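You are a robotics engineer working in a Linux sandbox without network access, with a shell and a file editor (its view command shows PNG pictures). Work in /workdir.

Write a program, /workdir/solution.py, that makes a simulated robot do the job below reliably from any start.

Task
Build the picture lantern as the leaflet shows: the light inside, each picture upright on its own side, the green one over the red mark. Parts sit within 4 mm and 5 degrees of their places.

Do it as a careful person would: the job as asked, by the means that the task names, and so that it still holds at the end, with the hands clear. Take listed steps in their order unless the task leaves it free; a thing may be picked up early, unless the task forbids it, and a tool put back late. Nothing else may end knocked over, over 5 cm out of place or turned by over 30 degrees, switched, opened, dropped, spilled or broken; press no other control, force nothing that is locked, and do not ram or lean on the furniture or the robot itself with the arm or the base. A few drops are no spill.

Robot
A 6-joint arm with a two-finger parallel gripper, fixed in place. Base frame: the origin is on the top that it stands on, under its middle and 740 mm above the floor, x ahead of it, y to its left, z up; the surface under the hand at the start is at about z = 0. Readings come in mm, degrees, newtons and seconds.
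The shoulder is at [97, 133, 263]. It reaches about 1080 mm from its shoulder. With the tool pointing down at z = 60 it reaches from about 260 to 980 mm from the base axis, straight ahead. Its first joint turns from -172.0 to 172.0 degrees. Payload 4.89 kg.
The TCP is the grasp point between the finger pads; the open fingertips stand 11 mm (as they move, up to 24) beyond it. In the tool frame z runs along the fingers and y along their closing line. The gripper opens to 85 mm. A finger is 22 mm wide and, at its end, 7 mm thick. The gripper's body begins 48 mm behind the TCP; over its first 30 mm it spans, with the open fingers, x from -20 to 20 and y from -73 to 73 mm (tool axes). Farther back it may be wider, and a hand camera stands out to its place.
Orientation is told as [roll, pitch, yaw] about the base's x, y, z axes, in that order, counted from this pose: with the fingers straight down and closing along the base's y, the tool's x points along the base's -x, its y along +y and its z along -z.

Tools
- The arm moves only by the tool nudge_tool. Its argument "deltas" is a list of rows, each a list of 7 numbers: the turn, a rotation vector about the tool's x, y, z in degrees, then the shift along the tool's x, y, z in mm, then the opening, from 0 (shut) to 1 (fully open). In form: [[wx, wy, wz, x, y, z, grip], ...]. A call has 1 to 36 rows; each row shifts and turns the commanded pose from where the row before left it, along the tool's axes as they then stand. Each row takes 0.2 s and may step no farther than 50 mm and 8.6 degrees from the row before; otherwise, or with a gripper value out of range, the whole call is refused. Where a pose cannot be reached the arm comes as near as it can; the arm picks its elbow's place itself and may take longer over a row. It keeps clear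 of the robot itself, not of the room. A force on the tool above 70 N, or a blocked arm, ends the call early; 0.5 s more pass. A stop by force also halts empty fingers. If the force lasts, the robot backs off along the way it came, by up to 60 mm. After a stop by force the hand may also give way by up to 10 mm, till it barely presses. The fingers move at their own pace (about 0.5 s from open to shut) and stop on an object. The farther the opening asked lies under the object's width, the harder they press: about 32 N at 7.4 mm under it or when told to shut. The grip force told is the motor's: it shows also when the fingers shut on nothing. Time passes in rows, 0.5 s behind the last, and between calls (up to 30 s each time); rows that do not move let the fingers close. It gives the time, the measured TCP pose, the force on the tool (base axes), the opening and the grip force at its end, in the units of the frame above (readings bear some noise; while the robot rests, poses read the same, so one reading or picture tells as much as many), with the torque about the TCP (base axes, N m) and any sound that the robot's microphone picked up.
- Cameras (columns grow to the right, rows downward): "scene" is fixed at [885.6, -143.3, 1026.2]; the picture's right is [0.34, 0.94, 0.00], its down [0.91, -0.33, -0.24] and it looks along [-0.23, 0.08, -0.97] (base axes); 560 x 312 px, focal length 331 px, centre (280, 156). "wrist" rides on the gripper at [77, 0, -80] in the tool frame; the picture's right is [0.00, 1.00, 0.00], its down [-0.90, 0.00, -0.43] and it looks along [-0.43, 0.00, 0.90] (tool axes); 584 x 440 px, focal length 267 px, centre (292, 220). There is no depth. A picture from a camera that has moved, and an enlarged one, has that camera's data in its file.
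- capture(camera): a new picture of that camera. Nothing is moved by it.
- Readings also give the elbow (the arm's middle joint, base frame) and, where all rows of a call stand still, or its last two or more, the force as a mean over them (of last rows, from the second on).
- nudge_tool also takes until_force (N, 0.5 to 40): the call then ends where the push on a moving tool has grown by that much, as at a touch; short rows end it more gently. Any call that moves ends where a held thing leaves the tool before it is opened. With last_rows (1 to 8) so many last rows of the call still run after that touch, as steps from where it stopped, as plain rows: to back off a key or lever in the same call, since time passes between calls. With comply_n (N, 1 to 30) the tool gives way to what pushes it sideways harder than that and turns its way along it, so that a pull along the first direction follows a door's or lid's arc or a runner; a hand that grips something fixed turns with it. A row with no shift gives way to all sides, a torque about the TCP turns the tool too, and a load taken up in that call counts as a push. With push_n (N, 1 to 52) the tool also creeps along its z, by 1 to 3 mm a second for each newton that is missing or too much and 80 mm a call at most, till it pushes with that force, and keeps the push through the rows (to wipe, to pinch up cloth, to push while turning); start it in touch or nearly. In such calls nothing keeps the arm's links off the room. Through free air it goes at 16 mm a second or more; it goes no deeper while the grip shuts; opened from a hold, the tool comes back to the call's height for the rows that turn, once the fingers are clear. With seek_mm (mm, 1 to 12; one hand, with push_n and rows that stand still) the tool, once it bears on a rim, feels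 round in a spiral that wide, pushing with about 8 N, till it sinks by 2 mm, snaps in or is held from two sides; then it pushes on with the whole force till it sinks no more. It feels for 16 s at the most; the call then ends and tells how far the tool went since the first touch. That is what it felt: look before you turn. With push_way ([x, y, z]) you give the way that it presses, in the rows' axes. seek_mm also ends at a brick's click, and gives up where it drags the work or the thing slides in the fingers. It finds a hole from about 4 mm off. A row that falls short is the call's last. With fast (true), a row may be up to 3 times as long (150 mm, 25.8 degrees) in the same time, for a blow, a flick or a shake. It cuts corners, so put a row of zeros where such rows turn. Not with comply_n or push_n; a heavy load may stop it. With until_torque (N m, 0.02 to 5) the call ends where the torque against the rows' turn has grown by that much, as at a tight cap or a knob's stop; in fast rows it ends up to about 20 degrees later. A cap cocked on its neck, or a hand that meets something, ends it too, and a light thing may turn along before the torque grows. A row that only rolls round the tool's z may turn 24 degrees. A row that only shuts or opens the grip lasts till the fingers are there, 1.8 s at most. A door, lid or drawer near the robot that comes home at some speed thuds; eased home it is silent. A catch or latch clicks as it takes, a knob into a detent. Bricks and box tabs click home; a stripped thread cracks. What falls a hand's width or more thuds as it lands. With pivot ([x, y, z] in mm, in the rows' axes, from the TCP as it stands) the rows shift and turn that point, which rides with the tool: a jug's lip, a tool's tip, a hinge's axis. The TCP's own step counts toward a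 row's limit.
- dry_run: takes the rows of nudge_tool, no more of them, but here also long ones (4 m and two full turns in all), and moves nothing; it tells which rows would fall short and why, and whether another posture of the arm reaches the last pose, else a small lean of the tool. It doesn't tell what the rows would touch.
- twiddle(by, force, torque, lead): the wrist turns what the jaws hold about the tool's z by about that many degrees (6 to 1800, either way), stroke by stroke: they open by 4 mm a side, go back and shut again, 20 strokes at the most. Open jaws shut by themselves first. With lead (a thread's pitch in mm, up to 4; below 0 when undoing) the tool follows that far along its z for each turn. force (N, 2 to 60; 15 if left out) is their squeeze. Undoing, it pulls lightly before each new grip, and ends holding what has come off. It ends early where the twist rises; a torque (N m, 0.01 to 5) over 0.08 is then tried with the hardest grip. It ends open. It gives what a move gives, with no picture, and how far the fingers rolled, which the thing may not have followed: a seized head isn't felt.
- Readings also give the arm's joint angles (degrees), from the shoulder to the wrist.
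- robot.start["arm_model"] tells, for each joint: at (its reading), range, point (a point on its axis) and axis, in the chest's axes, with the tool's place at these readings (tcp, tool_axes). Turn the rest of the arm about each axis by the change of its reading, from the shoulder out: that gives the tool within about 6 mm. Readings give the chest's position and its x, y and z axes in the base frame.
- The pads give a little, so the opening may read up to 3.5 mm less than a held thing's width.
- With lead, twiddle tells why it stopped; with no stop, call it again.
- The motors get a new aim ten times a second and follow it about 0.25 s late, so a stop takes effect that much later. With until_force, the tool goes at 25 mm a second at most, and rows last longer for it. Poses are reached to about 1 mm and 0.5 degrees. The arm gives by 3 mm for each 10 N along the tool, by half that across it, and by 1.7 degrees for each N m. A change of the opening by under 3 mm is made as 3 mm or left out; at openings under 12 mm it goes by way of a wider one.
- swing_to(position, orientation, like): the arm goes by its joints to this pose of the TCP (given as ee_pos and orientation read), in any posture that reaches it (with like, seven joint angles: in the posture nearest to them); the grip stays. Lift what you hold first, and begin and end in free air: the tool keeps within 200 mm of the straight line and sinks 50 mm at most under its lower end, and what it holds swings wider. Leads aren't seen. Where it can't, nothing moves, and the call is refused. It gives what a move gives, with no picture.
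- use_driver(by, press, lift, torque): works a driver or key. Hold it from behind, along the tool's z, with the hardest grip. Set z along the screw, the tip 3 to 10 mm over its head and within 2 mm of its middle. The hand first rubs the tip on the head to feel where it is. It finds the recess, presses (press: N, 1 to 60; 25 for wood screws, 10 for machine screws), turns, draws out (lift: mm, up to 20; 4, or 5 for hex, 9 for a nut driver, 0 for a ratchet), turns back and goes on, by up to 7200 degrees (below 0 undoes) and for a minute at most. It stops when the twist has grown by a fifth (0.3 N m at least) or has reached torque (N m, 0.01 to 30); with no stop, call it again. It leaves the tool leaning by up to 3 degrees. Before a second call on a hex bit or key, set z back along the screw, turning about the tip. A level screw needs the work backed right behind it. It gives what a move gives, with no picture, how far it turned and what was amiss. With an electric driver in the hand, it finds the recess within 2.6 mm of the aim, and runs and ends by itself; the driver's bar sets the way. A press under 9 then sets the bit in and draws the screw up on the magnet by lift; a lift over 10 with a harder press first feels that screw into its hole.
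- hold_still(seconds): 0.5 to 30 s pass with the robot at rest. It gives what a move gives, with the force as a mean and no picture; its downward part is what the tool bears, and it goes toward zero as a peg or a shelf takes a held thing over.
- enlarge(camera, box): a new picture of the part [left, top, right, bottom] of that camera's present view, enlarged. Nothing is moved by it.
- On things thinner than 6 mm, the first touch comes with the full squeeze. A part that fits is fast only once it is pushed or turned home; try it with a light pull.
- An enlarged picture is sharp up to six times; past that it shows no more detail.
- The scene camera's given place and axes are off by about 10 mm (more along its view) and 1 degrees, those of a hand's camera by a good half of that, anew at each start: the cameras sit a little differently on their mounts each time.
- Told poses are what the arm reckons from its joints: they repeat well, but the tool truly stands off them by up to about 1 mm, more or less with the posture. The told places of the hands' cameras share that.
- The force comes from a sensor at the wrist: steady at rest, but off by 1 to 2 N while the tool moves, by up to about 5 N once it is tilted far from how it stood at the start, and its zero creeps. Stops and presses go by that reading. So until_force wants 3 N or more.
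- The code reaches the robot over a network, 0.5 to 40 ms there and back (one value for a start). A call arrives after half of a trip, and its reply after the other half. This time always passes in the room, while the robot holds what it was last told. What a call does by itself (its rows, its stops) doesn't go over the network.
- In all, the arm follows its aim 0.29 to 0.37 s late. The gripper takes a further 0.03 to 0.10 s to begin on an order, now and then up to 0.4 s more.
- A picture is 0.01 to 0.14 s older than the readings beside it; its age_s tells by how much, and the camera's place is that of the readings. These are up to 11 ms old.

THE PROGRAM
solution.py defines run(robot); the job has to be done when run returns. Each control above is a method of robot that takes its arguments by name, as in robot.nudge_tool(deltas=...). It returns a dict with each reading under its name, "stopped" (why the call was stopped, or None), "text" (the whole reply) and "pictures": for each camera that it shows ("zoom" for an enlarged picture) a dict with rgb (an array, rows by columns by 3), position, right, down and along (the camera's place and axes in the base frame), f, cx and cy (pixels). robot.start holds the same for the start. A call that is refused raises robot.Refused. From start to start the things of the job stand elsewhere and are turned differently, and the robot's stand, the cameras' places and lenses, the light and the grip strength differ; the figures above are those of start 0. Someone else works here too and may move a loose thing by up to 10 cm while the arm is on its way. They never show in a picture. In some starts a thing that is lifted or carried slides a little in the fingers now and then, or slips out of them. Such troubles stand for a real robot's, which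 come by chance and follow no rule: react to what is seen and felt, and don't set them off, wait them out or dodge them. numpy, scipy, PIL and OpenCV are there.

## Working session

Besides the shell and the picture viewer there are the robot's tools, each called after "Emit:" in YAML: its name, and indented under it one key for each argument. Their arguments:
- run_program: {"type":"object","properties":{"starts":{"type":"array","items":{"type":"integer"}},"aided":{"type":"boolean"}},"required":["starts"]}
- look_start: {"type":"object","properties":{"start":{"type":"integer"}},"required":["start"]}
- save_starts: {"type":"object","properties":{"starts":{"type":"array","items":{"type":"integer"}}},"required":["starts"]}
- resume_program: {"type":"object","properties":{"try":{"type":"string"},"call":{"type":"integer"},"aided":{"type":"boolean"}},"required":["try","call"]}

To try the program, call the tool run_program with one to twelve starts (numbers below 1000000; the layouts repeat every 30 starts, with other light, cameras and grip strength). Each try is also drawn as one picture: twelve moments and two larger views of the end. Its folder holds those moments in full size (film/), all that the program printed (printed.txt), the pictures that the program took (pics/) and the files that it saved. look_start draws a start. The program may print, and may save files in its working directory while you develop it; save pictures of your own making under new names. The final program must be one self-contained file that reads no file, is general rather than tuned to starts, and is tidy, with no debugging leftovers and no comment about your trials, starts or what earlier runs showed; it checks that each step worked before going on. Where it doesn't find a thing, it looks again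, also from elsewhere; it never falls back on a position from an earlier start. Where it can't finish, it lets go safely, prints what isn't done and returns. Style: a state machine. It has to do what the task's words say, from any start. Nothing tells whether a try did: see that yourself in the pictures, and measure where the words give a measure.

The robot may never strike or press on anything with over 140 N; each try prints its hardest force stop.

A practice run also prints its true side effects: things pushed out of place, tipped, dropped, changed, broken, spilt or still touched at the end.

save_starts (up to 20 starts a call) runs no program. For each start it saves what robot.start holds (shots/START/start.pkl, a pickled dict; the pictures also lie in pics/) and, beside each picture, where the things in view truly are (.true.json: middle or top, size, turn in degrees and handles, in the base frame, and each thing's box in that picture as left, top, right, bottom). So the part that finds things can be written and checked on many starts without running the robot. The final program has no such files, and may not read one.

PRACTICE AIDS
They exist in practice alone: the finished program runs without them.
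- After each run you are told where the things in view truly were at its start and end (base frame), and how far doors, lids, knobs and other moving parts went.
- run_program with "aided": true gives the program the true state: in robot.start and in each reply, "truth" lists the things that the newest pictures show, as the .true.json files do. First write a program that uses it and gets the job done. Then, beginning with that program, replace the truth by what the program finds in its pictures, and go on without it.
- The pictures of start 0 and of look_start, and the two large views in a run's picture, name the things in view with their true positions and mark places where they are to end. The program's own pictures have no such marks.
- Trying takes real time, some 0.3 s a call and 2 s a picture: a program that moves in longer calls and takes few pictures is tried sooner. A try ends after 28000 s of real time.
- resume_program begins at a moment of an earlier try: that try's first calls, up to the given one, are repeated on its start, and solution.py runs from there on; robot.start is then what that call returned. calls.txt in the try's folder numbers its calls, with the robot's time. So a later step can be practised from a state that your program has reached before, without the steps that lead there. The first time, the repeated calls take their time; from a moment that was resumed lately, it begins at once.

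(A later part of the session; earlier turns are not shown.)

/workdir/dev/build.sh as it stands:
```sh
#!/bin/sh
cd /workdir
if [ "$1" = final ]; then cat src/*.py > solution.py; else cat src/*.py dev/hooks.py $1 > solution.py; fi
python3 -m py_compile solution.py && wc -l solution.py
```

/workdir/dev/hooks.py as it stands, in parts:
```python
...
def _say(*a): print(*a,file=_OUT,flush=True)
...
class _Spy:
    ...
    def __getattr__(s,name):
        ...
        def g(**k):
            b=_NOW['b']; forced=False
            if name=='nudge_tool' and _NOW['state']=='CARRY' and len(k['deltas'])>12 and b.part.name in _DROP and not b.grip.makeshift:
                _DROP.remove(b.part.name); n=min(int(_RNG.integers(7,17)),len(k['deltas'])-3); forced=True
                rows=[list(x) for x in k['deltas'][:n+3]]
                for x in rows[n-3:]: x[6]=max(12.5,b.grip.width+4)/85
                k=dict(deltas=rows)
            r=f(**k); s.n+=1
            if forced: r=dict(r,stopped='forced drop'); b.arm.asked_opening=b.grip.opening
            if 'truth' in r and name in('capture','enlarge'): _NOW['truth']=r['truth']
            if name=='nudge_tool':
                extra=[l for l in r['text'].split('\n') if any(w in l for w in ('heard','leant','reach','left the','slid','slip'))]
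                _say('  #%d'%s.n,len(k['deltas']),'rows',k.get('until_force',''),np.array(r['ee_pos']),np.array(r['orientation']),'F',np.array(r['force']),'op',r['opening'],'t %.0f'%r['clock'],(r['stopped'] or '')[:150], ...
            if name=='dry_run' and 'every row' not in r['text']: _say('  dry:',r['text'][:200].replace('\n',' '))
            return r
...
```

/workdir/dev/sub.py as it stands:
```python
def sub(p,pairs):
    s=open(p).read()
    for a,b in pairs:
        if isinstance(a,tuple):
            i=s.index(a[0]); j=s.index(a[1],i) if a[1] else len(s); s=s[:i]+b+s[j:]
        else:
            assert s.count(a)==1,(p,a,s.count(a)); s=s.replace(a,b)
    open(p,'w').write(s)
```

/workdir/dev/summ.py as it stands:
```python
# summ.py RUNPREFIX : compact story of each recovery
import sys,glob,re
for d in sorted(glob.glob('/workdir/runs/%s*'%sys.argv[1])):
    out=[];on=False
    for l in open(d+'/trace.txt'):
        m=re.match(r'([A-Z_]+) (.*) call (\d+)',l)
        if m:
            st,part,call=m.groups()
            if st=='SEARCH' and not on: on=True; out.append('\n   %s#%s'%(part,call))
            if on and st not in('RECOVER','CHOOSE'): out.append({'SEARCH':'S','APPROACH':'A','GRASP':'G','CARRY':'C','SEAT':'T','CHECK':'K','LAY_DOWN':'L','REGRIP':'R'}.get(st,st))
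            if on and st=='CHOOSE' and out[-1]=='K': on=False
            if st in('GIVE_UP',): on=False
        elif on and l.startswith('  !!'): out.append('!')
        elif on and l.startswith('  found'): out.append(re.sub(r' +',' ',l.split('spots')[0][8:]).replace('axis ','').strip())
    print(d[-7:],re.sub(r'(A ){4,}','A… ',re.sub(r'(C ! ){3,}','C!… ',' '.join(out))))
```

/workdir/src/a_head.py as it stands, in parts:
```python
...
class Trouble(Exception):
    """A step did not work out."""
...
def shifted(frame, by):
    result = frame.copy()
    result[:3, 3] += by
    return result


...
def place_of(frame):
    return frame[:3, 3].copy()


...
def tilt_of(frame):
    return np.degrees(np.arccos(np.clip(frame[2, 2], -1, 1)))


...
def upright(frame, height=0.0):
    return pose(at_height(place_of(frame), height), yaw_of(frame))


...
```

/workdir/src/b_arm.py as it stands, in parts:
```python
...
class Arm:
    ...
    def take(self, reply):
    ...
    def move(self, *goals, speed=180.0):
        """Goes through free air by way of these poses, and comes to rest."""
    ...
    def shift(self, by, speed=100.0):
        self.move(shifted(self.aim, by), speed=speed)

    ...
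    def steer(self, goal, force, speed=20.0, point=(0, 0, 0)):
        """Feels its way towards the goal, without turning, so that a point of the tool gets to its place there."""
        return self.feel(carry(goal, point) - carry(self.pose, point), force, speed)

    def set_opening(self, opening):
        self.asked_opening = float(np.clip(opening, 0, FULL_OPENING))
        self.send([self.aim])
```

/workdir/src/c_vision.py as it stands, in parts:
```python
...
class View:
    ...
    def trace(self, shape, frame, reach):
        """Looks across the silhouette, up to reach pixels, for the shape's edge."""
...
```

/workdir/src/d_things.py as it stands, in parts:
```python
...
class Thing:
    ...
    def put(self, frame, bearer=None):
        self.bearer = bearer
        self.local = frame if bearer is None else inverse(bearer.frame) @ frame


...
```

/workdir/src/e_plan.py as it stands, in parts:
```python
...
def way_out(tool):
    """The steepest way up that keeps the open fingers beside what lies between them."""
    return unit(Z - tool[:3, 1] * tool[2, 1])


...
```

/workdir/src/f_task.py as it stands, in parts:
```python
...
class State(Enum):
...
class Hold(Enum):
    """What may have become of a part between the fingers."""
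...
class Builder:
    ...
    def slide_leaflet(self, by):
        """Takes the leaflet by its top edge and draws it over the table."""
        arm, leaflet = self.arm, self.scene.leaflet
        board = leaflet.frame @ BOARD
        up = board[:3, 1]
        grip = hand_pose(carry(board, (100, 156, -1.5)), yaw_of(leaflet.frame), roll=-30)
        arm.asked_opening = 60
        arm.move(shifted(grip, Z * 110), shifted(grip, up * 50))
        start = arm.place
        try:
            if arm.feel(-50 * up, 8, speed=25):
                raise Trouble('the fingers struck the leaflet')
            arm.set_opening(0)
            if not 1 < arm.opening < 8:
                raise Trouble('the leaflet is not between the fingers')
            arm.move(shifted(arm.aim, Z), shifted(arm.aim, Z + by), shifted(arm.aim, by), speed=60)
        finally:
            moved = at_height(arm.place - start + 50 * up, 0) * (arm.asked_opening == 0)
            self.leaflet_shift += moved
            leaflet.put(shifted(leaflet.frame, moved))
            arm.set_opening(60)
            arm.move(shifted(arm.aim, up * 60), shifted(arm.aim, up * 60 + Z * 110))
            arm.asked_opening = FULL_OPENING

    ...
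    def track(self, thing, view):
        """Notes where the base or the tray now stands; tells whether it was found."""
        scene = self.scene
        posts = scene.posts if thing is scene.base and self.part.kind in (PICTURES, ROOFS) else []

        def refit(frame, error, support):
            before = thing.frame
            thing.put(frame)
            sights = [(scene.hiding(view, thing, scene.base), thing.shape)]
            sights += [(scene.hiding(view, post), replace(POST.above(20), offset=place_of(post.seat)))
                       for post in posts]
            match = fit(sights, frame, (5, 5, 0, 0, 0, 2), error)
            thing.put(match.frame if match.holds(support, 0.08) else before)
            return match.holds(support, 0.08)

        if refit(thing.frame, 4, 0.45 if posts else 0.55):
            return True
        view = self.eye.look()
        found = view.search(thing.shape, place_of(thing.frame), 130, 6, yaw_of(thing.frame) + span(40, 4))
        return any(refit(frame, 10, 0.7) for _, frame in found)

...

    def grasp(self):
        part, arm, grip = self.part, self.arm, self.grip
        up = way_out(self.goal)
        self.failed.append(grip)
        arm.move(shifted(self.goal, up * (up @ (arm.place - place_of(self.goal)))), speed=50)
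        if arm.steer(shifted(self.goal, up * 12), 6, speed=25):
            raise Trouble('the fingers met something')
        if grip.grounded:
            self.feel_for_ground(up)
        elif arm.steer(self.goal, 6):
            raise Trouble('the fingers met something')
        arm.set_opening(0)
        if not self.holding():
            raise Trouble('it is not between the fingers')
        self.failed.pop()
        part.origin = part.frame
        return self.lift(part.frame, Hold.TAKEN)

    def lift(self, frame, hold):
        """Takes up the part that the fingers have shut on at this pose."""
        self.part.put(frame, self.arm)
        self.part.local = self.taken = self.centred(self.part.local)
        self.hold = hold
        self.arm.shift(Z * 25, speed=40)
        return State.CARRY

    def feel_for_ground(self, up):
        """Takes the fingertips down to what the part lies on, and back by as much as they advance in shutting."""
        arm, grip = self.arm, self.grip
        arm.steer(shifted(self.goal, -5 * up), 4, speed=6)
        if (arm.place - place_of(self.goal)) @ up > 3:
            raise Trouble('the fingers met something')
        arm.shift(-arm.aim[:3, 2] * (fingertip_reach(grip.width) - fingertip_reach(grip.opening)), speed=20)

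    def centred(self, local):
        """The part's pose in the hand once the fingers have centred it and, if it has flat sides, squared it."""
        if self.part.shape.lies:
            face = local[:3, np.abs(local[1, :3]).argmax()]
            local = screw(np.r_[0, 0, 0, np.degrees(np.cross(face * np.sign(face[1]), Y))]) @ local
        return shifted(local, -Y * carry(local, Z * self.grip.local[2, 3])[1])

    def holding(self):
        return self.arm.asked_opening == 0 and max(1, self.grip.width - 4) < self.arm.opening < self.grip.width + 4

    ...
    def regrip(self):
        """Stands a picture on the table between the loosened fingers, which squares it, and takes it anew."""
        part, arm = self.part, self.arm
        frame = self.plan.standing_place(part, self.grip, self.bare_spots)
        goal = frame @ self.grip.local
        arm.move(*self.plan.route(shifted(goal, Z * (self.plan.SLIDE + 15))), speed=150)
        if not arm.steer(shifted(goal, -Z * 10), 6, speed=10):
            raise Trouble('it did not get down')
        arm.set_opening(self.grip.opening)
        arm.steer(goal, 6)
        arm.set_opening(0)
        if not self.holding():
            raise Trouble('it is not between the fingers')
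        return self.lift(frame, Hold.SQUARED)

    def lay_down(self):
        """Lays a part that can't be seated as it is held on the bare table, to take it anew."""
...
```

View /workdir/dev/m.png

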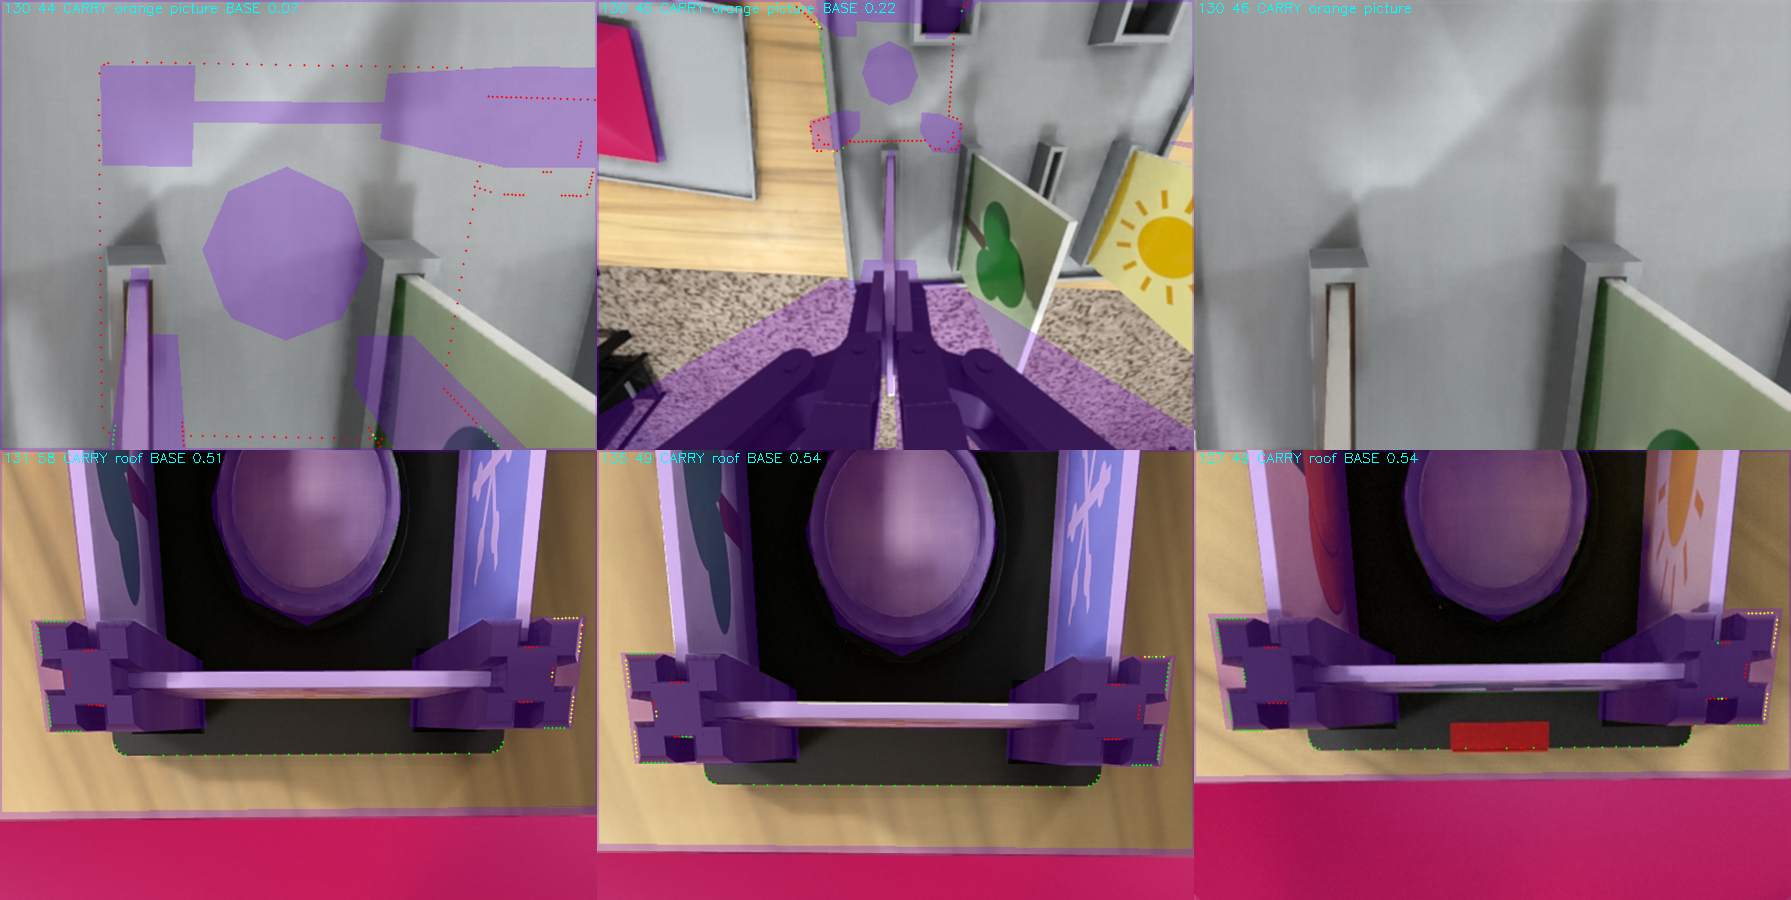

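```bash
cd /workdir; sed -n '/^APPROACH orange/,+14p' runs/031_start130/trace.txt | head -16 | cut -c1-170; sed -n '/^GIVE_UP/,+8p' runs/031_start130/trace.txt | head -10 | cut -c1-170; python3 - <<'E'
import re,glob,numpy as np
rows=[]
for d in sorted(glob.glob('/workdir/runs/0[123]*')):
    if d.split('/')[-1]<'014': continue
    try: t=open(d+'/trace.txt').read()
    except: continue
    for m in re.finditer(r'PANEL seen \S+ sup (\S+) [^\n]*\[ *(\S+) +(\S+) +(\S+) *\] yaw \S+ tilt (\S+)\n[^\n]*\n(?:  FORCED[^\n]*\n)?GRASP (\w+) picture[^\n]*\n((?:  #[^\n]*\n)+)CARRY[^\n]*\n(  #[^\n]*\n)',t):
        if float(m[5])>20: continue
        F=[np.array(x.split(),float) for x in re.findall(r'F \[(.*?)\]',m[7]+m[8])]
        rows.append((d[-12:],m[6],float(m[5]),float(m[1]),F[-4][2],F[-3][2],F[-2][2],F[-1][2]))
a=np.array([r[2:] for r in rows]); print(len(a),'tilt pct',np.percentile(a[:,0],[50,75,90,97]))
print('dF lift-before',np.percentile(a[:,4]-a[:,2],[0,1,5,50,95,100]),'carry',np.percentile(a[:,5]-a[:,2],[0,1,5,50,95,100]))
for r in rows:
    if r[2]>2.2 or r[6]-r[4]<-1.8: print(r)
E
```

```text
APPROACH orange picture call 188
  #190 27 rows  [944.9 260.3 173. ] [ 0.3 -9.7 45.3] F [-0.4  0.1  0.6] op 15.8 t 329  
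    fit v43 TRAY seen 0.47 sup 0.97 mer 0.94 d [-1.4 -0.9  0.   0.   0.  -0.1] at [850.1 261.6   0. ] yaw 45.3 tilt 0.0
    fit v43 PANEL seen 1.00 sup 0.85 mer 0.79 d [ 0.8  0.6  0.  -0.2  0.1 -0. ] at [945.7 261.    4.1] yaw 45.3 tilt 3.2
      merits 0.09 0.15 0.29 0.32 0.76 0.79 0.18
GRASP orange picture call 191
  #192 3 rows  [951.5 254.2 171.1] [ 3.4 -9.6 44.8] F [0.1 0.2 0.1] op 15.8 t 331  
  #193 15 rows 6 [949.8 255.3  96.6] [ 3.4 -9.6 44.8] F [0.4 0.  0.4] op 15.8 t 334  
  #194 3 rows 6 [948.2 257.3  84.8] [ 3.4 -9.6 44.8] F [-0.3 -0.3  0.5] op 15.8 t 336  
  #195 1 rows  [947.9 256.6  84.9] [ 3.3 -9.6 44.7] F [-0.9 -0.1  0.8] op 3.2 t 336  
  #196 5 rows  [948.4 257.5 109.5] [ 3.  -9.8 44.9] F [ 0.  -0.1 -3.4] op 2.9 t 338  
CARRY orange picture call 196
  #198 20 rows  [692.6   2.3 254.6] [ -0.4   0.1 -41.7] F [ 0.5  0.3 -3.3] op 2.9 t 343  
    fit v44 BASE seen 0.41 sup 0.07 mer 0.03 d [ 0.3 -5.6  0.   0.   0.  -0.7] at [705.9  52.9   0. ] yaw 47.6 tilt 0.0
    fit v45 BASE seen 0.44 sup 0.22 mer 0.19 d [-2.8  0.5  0.   0.   0.   2.3] at [616.   62.9   0. ] yaw 49.5 tilt 0.0
GIVE_UP orange picture call 228
  #229 15 rows  [948.8 256.4 255.9] [  3.4 -10.   44.7] F [ 0.2  0.4 -3.1] op 2.9 t 356  
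  #230 16 rows 6 [946.4 256.5  99.3] [ 3.4 -9.6 44.7] F [0.  0.1 0.1] op 2.9 t 363  
  #231 13 rows 4 [947.4 256.3  86.1] [ 3.3 -9.5 44.6] F [-0.2  0.8  0.6] op 3.2 t 366 stopped in row 12: the force on the tool changed by as much as was asked; the comman
  #232 1 rows  [947.4 256.3  86.1] [ 3.3 -9.5 44.6] F [-0.2  0.4  0.4] op 15.8 t 367  
  #233 5 rows  [948.8 255.4 120.9] [ 3.3 -9.5 44.6] F [0.1 0.4 0. ] op 15.8 t 369  
  #234 4 rows  [948.8 254.8 176.9] [ 3.3 -9.5 44.6] F [-0.1  0.7 -0.6] op 15.8 t 370  
RETURN_LEAFLET orange picture call 234
  #235 24 rows  [579.1 271.9 430.1] [ -0.1   5.2 136.4] F [ 0.1 -0.1 -0.3] op 15.8 t 375  
259 tilt pct [1.2  2.35 3.2  3.3 ]
dF lift-before [-3.9 -2.3 -1.8 -0.9 -0.3  0.4] carry [-3.8   -1.484 -1.2   -0.6    0.1    0.7  ]
('/014_start32', 'orange', 3.3, 0.92, np.float64(0.2), np.float64(0.6), np.float64(-0.8), np.float64(-0.7))
('/014_start32', 'green', 3.3, 0.98, np.float64(0.1), np.float64(-0.1), np.float64(-0.8), np.float64(-0.4))
('/014_start33', 'green', 2.3, 1.0, np.float64(-0.1), np.float64(-0.2), np.float64(-0.4), np.float64(0.0))
('/014_start36', 'yellow', 3.3, 0.91, np.float64(-0.2), np.float64(0.1), np.float64(-0.2), np.float64(-0.2))
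('/014_start38', 'green', 3.1, 1.0, np.float64(0.2), np.float64(0.7), np.float64(-1.1), np.float64(-0.5))
('/014_start39', 'orange', 0.1, 1.0, np.float64(0.7), np.float64(0.0), np.float64(-1.2), np.float64(-1.2))
('/014_start39', 'yellow', 3.2, 0.96, np.float64(0.4), np.float64(0.8), np.float64(-0.8), np.float64(-0.5))
('/014_start41', 'yellow', 3.2, 0.97, np.float64(1.1), np.float64(1.0), np.float64(-0.2), np.float64(0.2))
('/015_start42', 'orange', 2.7, 0.9, np.float64(0.8), np.float64(1.1), np.float64(0.0), np.float64(0.0))
('/015_start42', 'yellow', 2.6, 0.96, np.float64(1.1), np.float64(1.1), np.float64(-0.2), np.float64(0.0))
('/015_start43', 'orange', 2.3, 0.96, np.float64(0.0), np.float64(0.4), np.float64(-0.7), np.float64(-0.7))
('/015_start43', 'yellow', 2.3, 1.0, np.float64(0.1), np.float64(0.1), np.float64(-0.9), np.float64(-0.6))
('/015_start50', 'blue', 3.2, 1.0, np.float64(0.9), np.float64(1.3), np.float64(-0.1), np.float64(0.0))
('/015_start50', 'yellow', 0.1, 0.98, np.float64(1.3), np.float64(1.2), np.float64(-1.0), np.float64(0.3))
('/015_start50', 'green', 3.2, 0.98, np.float64(0.8), np.float64(1.4), np.float64(0.0), np.float64(0.3))
('/015_start51', 'orange', 2.3, 0.88, np.float64(0.2), np.float64(0.0), np.float64(-0.3), np.float64(-0.6))
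('/015_start51', 'yellow', 3.1, 0.98, np.float64(0.1), np.float64(0.6), np.float64(-0.7), np.float64(-0.5))
('/015_start53', 'yellow', 3.3, 0.87, np.float64(0.7), np.float64(0.3), np.float64(-0.2), np.float64(0.1))
('/015_start54', 'green', 2.8, 1.0, np.float64(1.7), np.float64(1.6), np.float64(-0.2), np.float64(0.5))
('/018_start60', 'orange', 3.2, 0.86, np.float64(-0.2), np.float64(0.7), np.float64(-0.6), np.float64(-0.2))
('/018_start60', 'yellow', 3.2, 0.91, np.float64(0.0), np.float64(0.3), np.float64(-0.4), np.float64(-0.1))
('/018_start60', 'green', 3.2, 0.91, np.float64(0.1), np.float64(1.4), np.float64(-1.0), np.float64(-0.1))
('/018_start63', 'blue', 2.6, 1.0, np.float64(0.3), np.float64(0.0), np.float64(-0.8), np.float64(0.1))
('/018_start64', 'orange', 3.2, 0.88, np.float64(0.3), np.float64(0.4), np.float64(-0.6), np.float64(0.1))
('/018_start67', 'blue', 2.4, 1.0, np.float64(0.9), np.float64(3.0), np.float64(-0.1), np.float64(0.5))
('/018_start68', 'orange', 3.2, 1.0, np.float64(-1.0), np.float64(-0.6), np.float64(-1.6), np.float64(-1.2))
('/018_start68', 'yellow', 3.1, 0.89, np.float64(-0.5), np.float64(-0.4), np.float64(-0.6), np.float64(-0.5))
('/018_start69', 'yellow', 9.1, 1.0, np.float64(0.5), np.float64(0.0), np.float64(-1.1), np.float64(-0.4))
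('/018_start70', 'blue', 0.1, 1.0, np.float64(0.8), np.float64(0.9), np.float64(-1.5), np.float64(0.0))
('/018_start70', 'orange', 5.3, 1.0, np.float64(0.2), np.float64(0.0), np.float64(-2.0), np.float64(-0.2))
('/018_start70', 'yellow', 3.0, 0.96, np.float64(-0.6), np.float64(-0.1), np.float64(-0.2), np.float64(-0.3))
('/019_start72', 'orange', 3.1, 0.98, np.float64(-0.1), np.float64(0.7), np.float64(-0.8), np.float64(-0.4))
('/019_start81', 'orange', 3.1, 0.89, np.float64(0.0), np.float64(0.2), np.float64(-1.1), np.float64(-0.3))
('/019_start81', 'green', 3.2, 0.95, np.float64(-0.1), np.float64(-0.1), np.float64(-0.9), np.float64(-0.7))
('/020_start82', 'orange', 3.2, 0.96, np.float64(0.8), np.float64(1.4), np.float64(-1.0), np.float64(-0.6))
('/020_start82', 'yellow', 2.9, 0.98, np.float64(0.0), np.float64(0.1), np.float64(-1.1), np.float64(-0.7))
('/020_start82', 'green', 3.1, 1.0, np.float64(0.3), np.float64(0.2), np.float64(-0.7), np.float64(-0.8))
('/020_start84', 'blue', 2.4, 1.0, np.float64(0.3), np.float64(0.5), np.float64(-0.7), np.float64(-0.2))
('/020_start84', 'orange', 3.0, 0.83, np.float64(0.1), np.float64(-0.1), np.float64(-1.0), np.float64(-0.4))
('/020_start84', 'yellow', 3.4, 0.94, np.float64(-0.2), np.float64(-0.1), np.float64(-0.9), np.float64(-0.5))
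('/020_start85', 'green', 3.2, 1.0, np.float64(-0.3), np.float64(0.1), np.float64(-1.0), np.float64(-1.1))
('/020_start86', 'blue', 3.1, 1.0, np.float64(-0.1), np.float64(0.7), np.float64(-0.4), np.float64(-0.1))
('/020_start88', 'blue', 8.8, 1.0, np.float64(-0.4), np.float64(-0.8), np.float64(-1.3), np.float64(-0.1))
('/020_start88', 'orange', 2.7, 0.91, np.float64(-1.4), np.float64(-0.7), np.float64(-1.4), np.float64(-0.7))
('/020_start88', 'yellow', 3.0, 0.86, np.float64(0.0), np.float64(0.3), np.float64(-1.0), np.float64(-0.9))
('/020_start91', 'blue', 2.9, 0.98, np.float64(0.5), np.float64(0.9), np.float64(-0.2), np.float64(0.1))
('/020_start91', 'orange', 2.8, 0.98, np.float64(0.8), np.float64(0.8), np.float64(0.2), np.float64(0.6))
('/020_start91', 'yellow', 8.9, 1.0, np.float64(0.2), np.float64(0.4), np.float64(-0.7), np.float64(0.3))
('/020_start91', 'green', 3.2, 1.0, np.float64(0.8), np.float64(1.0), np.float64(-0.2), np.float64(0.2))
('028_start120', 'green', 3.2, 1.0, np.float64(-0.1), np.float64(-0.4), np.float64(-0.6), np.float64(-0.6))
('028_start121', 'green', 3.1, 1.0, np.float64(0.4), np.float64(0.5), np.float64(-0.7), np.float64(0.0))
('028_start122', 'orange', 3.1, 0.89, np.float64(1.0), np.float64(1.5), np.float64(-0.2), np.float64(-0.3))
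('028_start122', 'yellow', 3.0, 0.91, np.float64(0.7), np.float64(0.9), np.float64(-0.2), np.float64(0.2))
('028_start123', 'orange', 3.2, 0.89, np.float64(0.2), np.float64(0.2), np.float64(-0.6), np.float64(-0.4))
('028_start124', 'orange', 3.2, 0.85, np.float64(0.6), np.float64(0.0), np.float64(-0.5), np.float64(-0.6))
('028_start127', 'orange', 2.3, 0.81, np.float64(-0.2), np.float64(-0.2), np.float64(-0.7), np.float64(-0.4))
('028_start128', 'yellow', 2.3, 0.86, np.float64(0.5), np.float64(0.7), np.float64(-0.4), np.float64(-0.3))
('029_start122', 'green', 3.0, 1.0, np.float64(0.2), np.float64(0.5), np.float64(-0.4), np.float64(0.0))
('029_start124', 'blue', 0.1, 1.0, np.float64(1.3), np.float64(1.7), np.float64(-0.8), np.float64(0.6))
('029_start124', 'yellow', 2.7, 0.94, np.float64(0.5), np.float64(0.1), np.float64(-0.5), np.float64(-0.3))
('029_start124', 'green', 3.3, 1.0, np.float64(0.2), np.float64(0.4), np.float64(-0.5), np.float64(0.3))
('030_start127', 'yellow', 3.3, 0.96, np.float64(0.2), np.float64(0.9), np.float64(-0.5), np.float64(-0.5))
('030_start129', 'yellow', 2.9, 0.96, np.float64(0.0), np.float64(-0.1), np.float64(-0.8), np.float64(-0.4))
('030_start129', 'green', 2.3, 1.0, np.float64(-0.2), np.float64(0.2), np.float64(-0.5), np.float64(-0.8))
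('/030_start37', 'yellow', 2.4, 0.96, np.float64(0.8), np.float64(0.7), np.float64(-0.7), np.float64(0.0))
('/030_start72', 'orange', 2.3, 1.0, np.float64(0.1), np.float64(0.5), np.float64(-0.9), np.float64(-0.2))
('031_start130', 'orange', 3.2, 0.85, np.float64(0.5), np.float64(0.8), np.float64(-3.4), np.float64(-3.3))
('031_start131', 'orange', 1.9, 0.85, np.float64(0.9), np.float64(1.7), np.float64(-1.5), np.float64(0.7))
('031_start131', 'green', 3.0, 1.0, np.float64(0.8), np.float64(0.7), np.float64(-0.1), np.float64(-0.1))
('031_start132', 'yellow', 3.1, 0.92, np.float64(0.3), np.float64(0.7), np.float64(-1.4), np.float64(-0.3))
('031_start133', 'blue', 8.5, 1.0, np.float64(0.4), np.float64(0.2), np.float64(-1.3), np.float64(-0.4))
('031_start133', 'yellow', 3.4, 0.89, np.float64(-0.5), np.float64(-0.1), np.float64(-1.1), np.float64(0.1))
('031_start134', 'yellow', 2.8, 0.86, np.float64(0.6), np.float64(1.2), np.float64(-0.9), np.float64(-0.6))
('031_start136', 'yellow', 2.6, 0.86, np.float64(0.8), np.float64(0.7), np.float64(-0.2), np.float64(0.2))
('031_start136', 'green', 3.1, 1.0, np.float64(0.8), np.float64(1.1), np.float64(0.2), np.float64(0.1))
('031_start137', 'orange', 2.8, 0.86, np.float64(0.6), np.float64(0.4), np.float64(-0.5), np.float64(-0.3))
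('031_start137', 'green', 2.6, 1.0, np.float64(-0.3), np.float64(-0.6), np.float64(-1.0), np.float64(-0.3))
('031_start138', 'orange', 2.3, 0.89, np.float64(1.2), np.float64(1.2), np.float64(-0.6), np.float64(0.5))
('031_start138', 'yellow', 2.8, 0.91, np.float64(1.4), np.float64(1.3), np.float64(0.5), np.float64(0.0))
```

```bash
cd /workdir; python3 - <<'E'
exec(open('dev/sub.py').read())
sub('src/b_arm.py',[
("""    def set_opening(self, opening):""",'''    def weigh(self):
        self.take(self.robot.hold_still(seconds=0.5))
        return -self.force[2]

    def set_opening(self, opening):'''),
])
sub('src/f_task.py',[
(("    def grasp(self):","    def feel_for_ground("),'''    def grasp(self):
        part, arm, grip = self.part, self.arm, self.grip
        frame, bearer, up = part.frame, part.bearer, way_out(self.goal)
        self.failed.append(grip)
        arm.move(shifted(self.goal, up * (up @ (arm.place - place_of(self.goal)))), speed=50)
        tare = arm.weigh()
        if arm.steer(shifted(self.goal, up * 12), 6, speed=25):
            raise Trouble('the fingers met something')
        if grip.grounded:
            self.feel_for_ground(up)
        elif arm.steer(self.goal, 6):
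            raise Trouble('the fingers met something')
        if 1 < tilt_of(frame) < 5 and not grip.makeshift:  # gripped as it leans, it would jam in its holder
            frame = upright(frame, frame[2, 3])
            arm.move(frame @ grip.local, speed=20)
        part.origin = frame
        self.lift(frame, Hold.TAKEN)
        if bearer is self.scene.tray and arm.weigh() > tare + 2:
            arm.steer(frame @ grip.local, 4)
            part.put(frame, bearer)
            raise Trouble('the tray came up with it')
        self.failed.pop()
        return State.CARRY

    def lift(self, frame, hold):
        """Shuts the fingers on the part at this pose, and takes it up."""
        part, arm = self.part, self.arm
        arm.set_opening(0)
        if not self.holding():
            raise Trouble('it is not between the fingers')
        part.put(frame, arm)
        part.local = self.taken = self.centred(part.local)
        self.hold = hold
        arm.shift(Z * 25, speed=40)

'''),
("""        arm.set_opening(0)
        if not self.holding():
            raise Trouble('it is not between the fingers')
        return self.lift(frame, Hold.SQUARED)
""","""        self.lift(frame, Hold.SQUARED)
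        return State.CARRY
"""),
("0.45 if posts else 0.55","0.35 if posts else 0.55"),
])
s=open('dev/hooks.py').read()
s=s.replace("            if name=='dry_run'","            if name=='hold_still': _say('  weigh',np.array(r['force']))\n            if name=='dry_run'")
open('dev/hooks.py','w').write(s)
E
awk 'length>120' src/*.py; dev/build.sh; python3 dev/summ.py 031; grep -A12 "^APPROACH light" runs/031_start130/trace.txt | cut -c1-170 | head -40
```

```text
1911 solution.py
tart130 
   light#42 S [681.8 -67.2 11.9] [0.01, 0.04, 1.0] A G C T K
tart131 
   yellow picture#195 S [809.7 392.8 49.7] [-0.02, 0.03, 1.0] A G C T K
tart132 
tart133 
   post 2#88 S [725.3 163. 16.9] [-0.73, -0.68, 0.01] A S [723.7 161.4 17.6] [0.74, 0.68, 0.0] A S [725.1 162.6 15.6] [-0.74, -0.68, 0.01] A G C T K 
   blue picture#243 S [812.3 257.8 49.7] [0.02, -0.03, 1.0] A G C ! S [815. 263.3 54.5] [0.11, 0.1, 0.99] A G C T K
tart134 
tart135 
tart136 
tart137 
tart138 
   light#42 S [398.2 -8.3 11.1] [-0.0, 0.0, 1.0] A G C T K 
   blue picture#177 S [ 641.4 -108.4 1.7] [0.93, 0.37, 0.01] A G C T ! C T K
tart139 
APPROACH light call 31
  #33 17 rows  [733.4 -87.6 175.3] [  0.2   0.2 -14.8] F [0.3 0.  0.6] op 72.0 t 70  
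    fit v12 LIGHT seen 1.00 sup 0.92 mer 0.81 d [ 0.9 -4.1 -0.6  0.   0.   0. ] at [734.3 -90.3   1.8] yaw 0.0 tilt 0.0
      merits 0.69 0.81
  #35 9 rows 8 [732.8 -90.7  91.7] [  0.2   0.2 -14.8] F [-0.3 -0.6  0.6] op 72.0 t 74  
    fit v13 LIGHT seen 1.00 sup 0.97 mer 0.78 d [ 0.2 -0.2 -1.3  0.   0.   0. ] at [734.5 -90.5   0.5] yaw 0.0 tilt 0.0
      merits 0.78 0.78
GRASP light call 36
  #37 2 rows  [733.8 -91.4  91.7] [  0.2   0.2 -14.8] F [0.1 0.  0.7] op 72.0 t 76  
  #38 10 rows 6 [734.4 -91.2  42.7] [  0.2   0.2 -14.8] F [ 0.3 -0.3  0.7] op 72.0 t 78  
  #39 4 rows 6 [733.4 -91.8  30.6] [  0.2   0.2 -14.8] F [0.2 0.5 1.1] op 72.0 t 80  
  #40 1 rows  [733.5 -91.9  29.6] [  0.2   0.2 -14.8] F [0.8 0.  0.8] op 0.0 t 81  
  !! Trouble('it is not between the fingers')
--
APPROACH light call 54
  #56 11 rows  [678.7 -62.6 175.1] [-1.8  1.5 27.1] F [ 0.4 -0.9  0.7] op 72.4 t 109  
    fit v18 LIGHT seen 1.00 sup 0.94 mer 0.73 d [-1.4 -0.6  3.3  0.   0.   0. ] at [680.3 -68.2   3.1] yaw -122.9 tilt 2.4
      merits 0.71 0.73
  #58 9 rows 8 [679.2 -66.9  93.7] [-1.8  1.5 27.2] F [-0.3  0.1  0.2] op 72.4 t 113  
    fit v19 LIGHT seen 1.00 sup 0.90 mer 0.71 d [-0.2 -0.1 -0.8  0.   0.   0. ] at [680.1 -68.3   2.3] yaw -122.9 tilt 2.4
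      merits 0.71 0.69
GRASP light call 59
  #60 2 rows  [679.  -65.8  93.8] [-1.8  1.5 27.2] F [ 0.3 -0.3  0.2] op 72.4 t 114  
  #61 10 rows 6 [679.4 -67.7  43.7] [-1.8  1.5 27.2] F [ 0.1 -0.6 -0.4] op 72.4 t 117  
  #62 3 rows 6 [680.7 -68.   33.2] [-1.8  1.5 27.2] F [0.2 0.  0.4] op 72.4 t 118  
  #63 1 rows  [680.6 -68.   33.5] [-2.   1.5 27.2] F [-0.3 -0.2  2.8] op 49.3 t 120  
  #64 5 rows  [679.6 -68.3  57.9] [-1.9  1.5 27.2] F [ 0.2  0.  -0.4] op 49.3 t 122  
```

```bash
cd /workdir; python3 - <<'E'
exec(open('dev/sub.py').read())
sub('src/f_task.py',[
("""        self.failed.pop()
""",""),
("        self.hold = hold\n","        self.hold, self.failed = hold, []\n"),
])
E
dev/build.sh
```

```text
1910 solution.py
```

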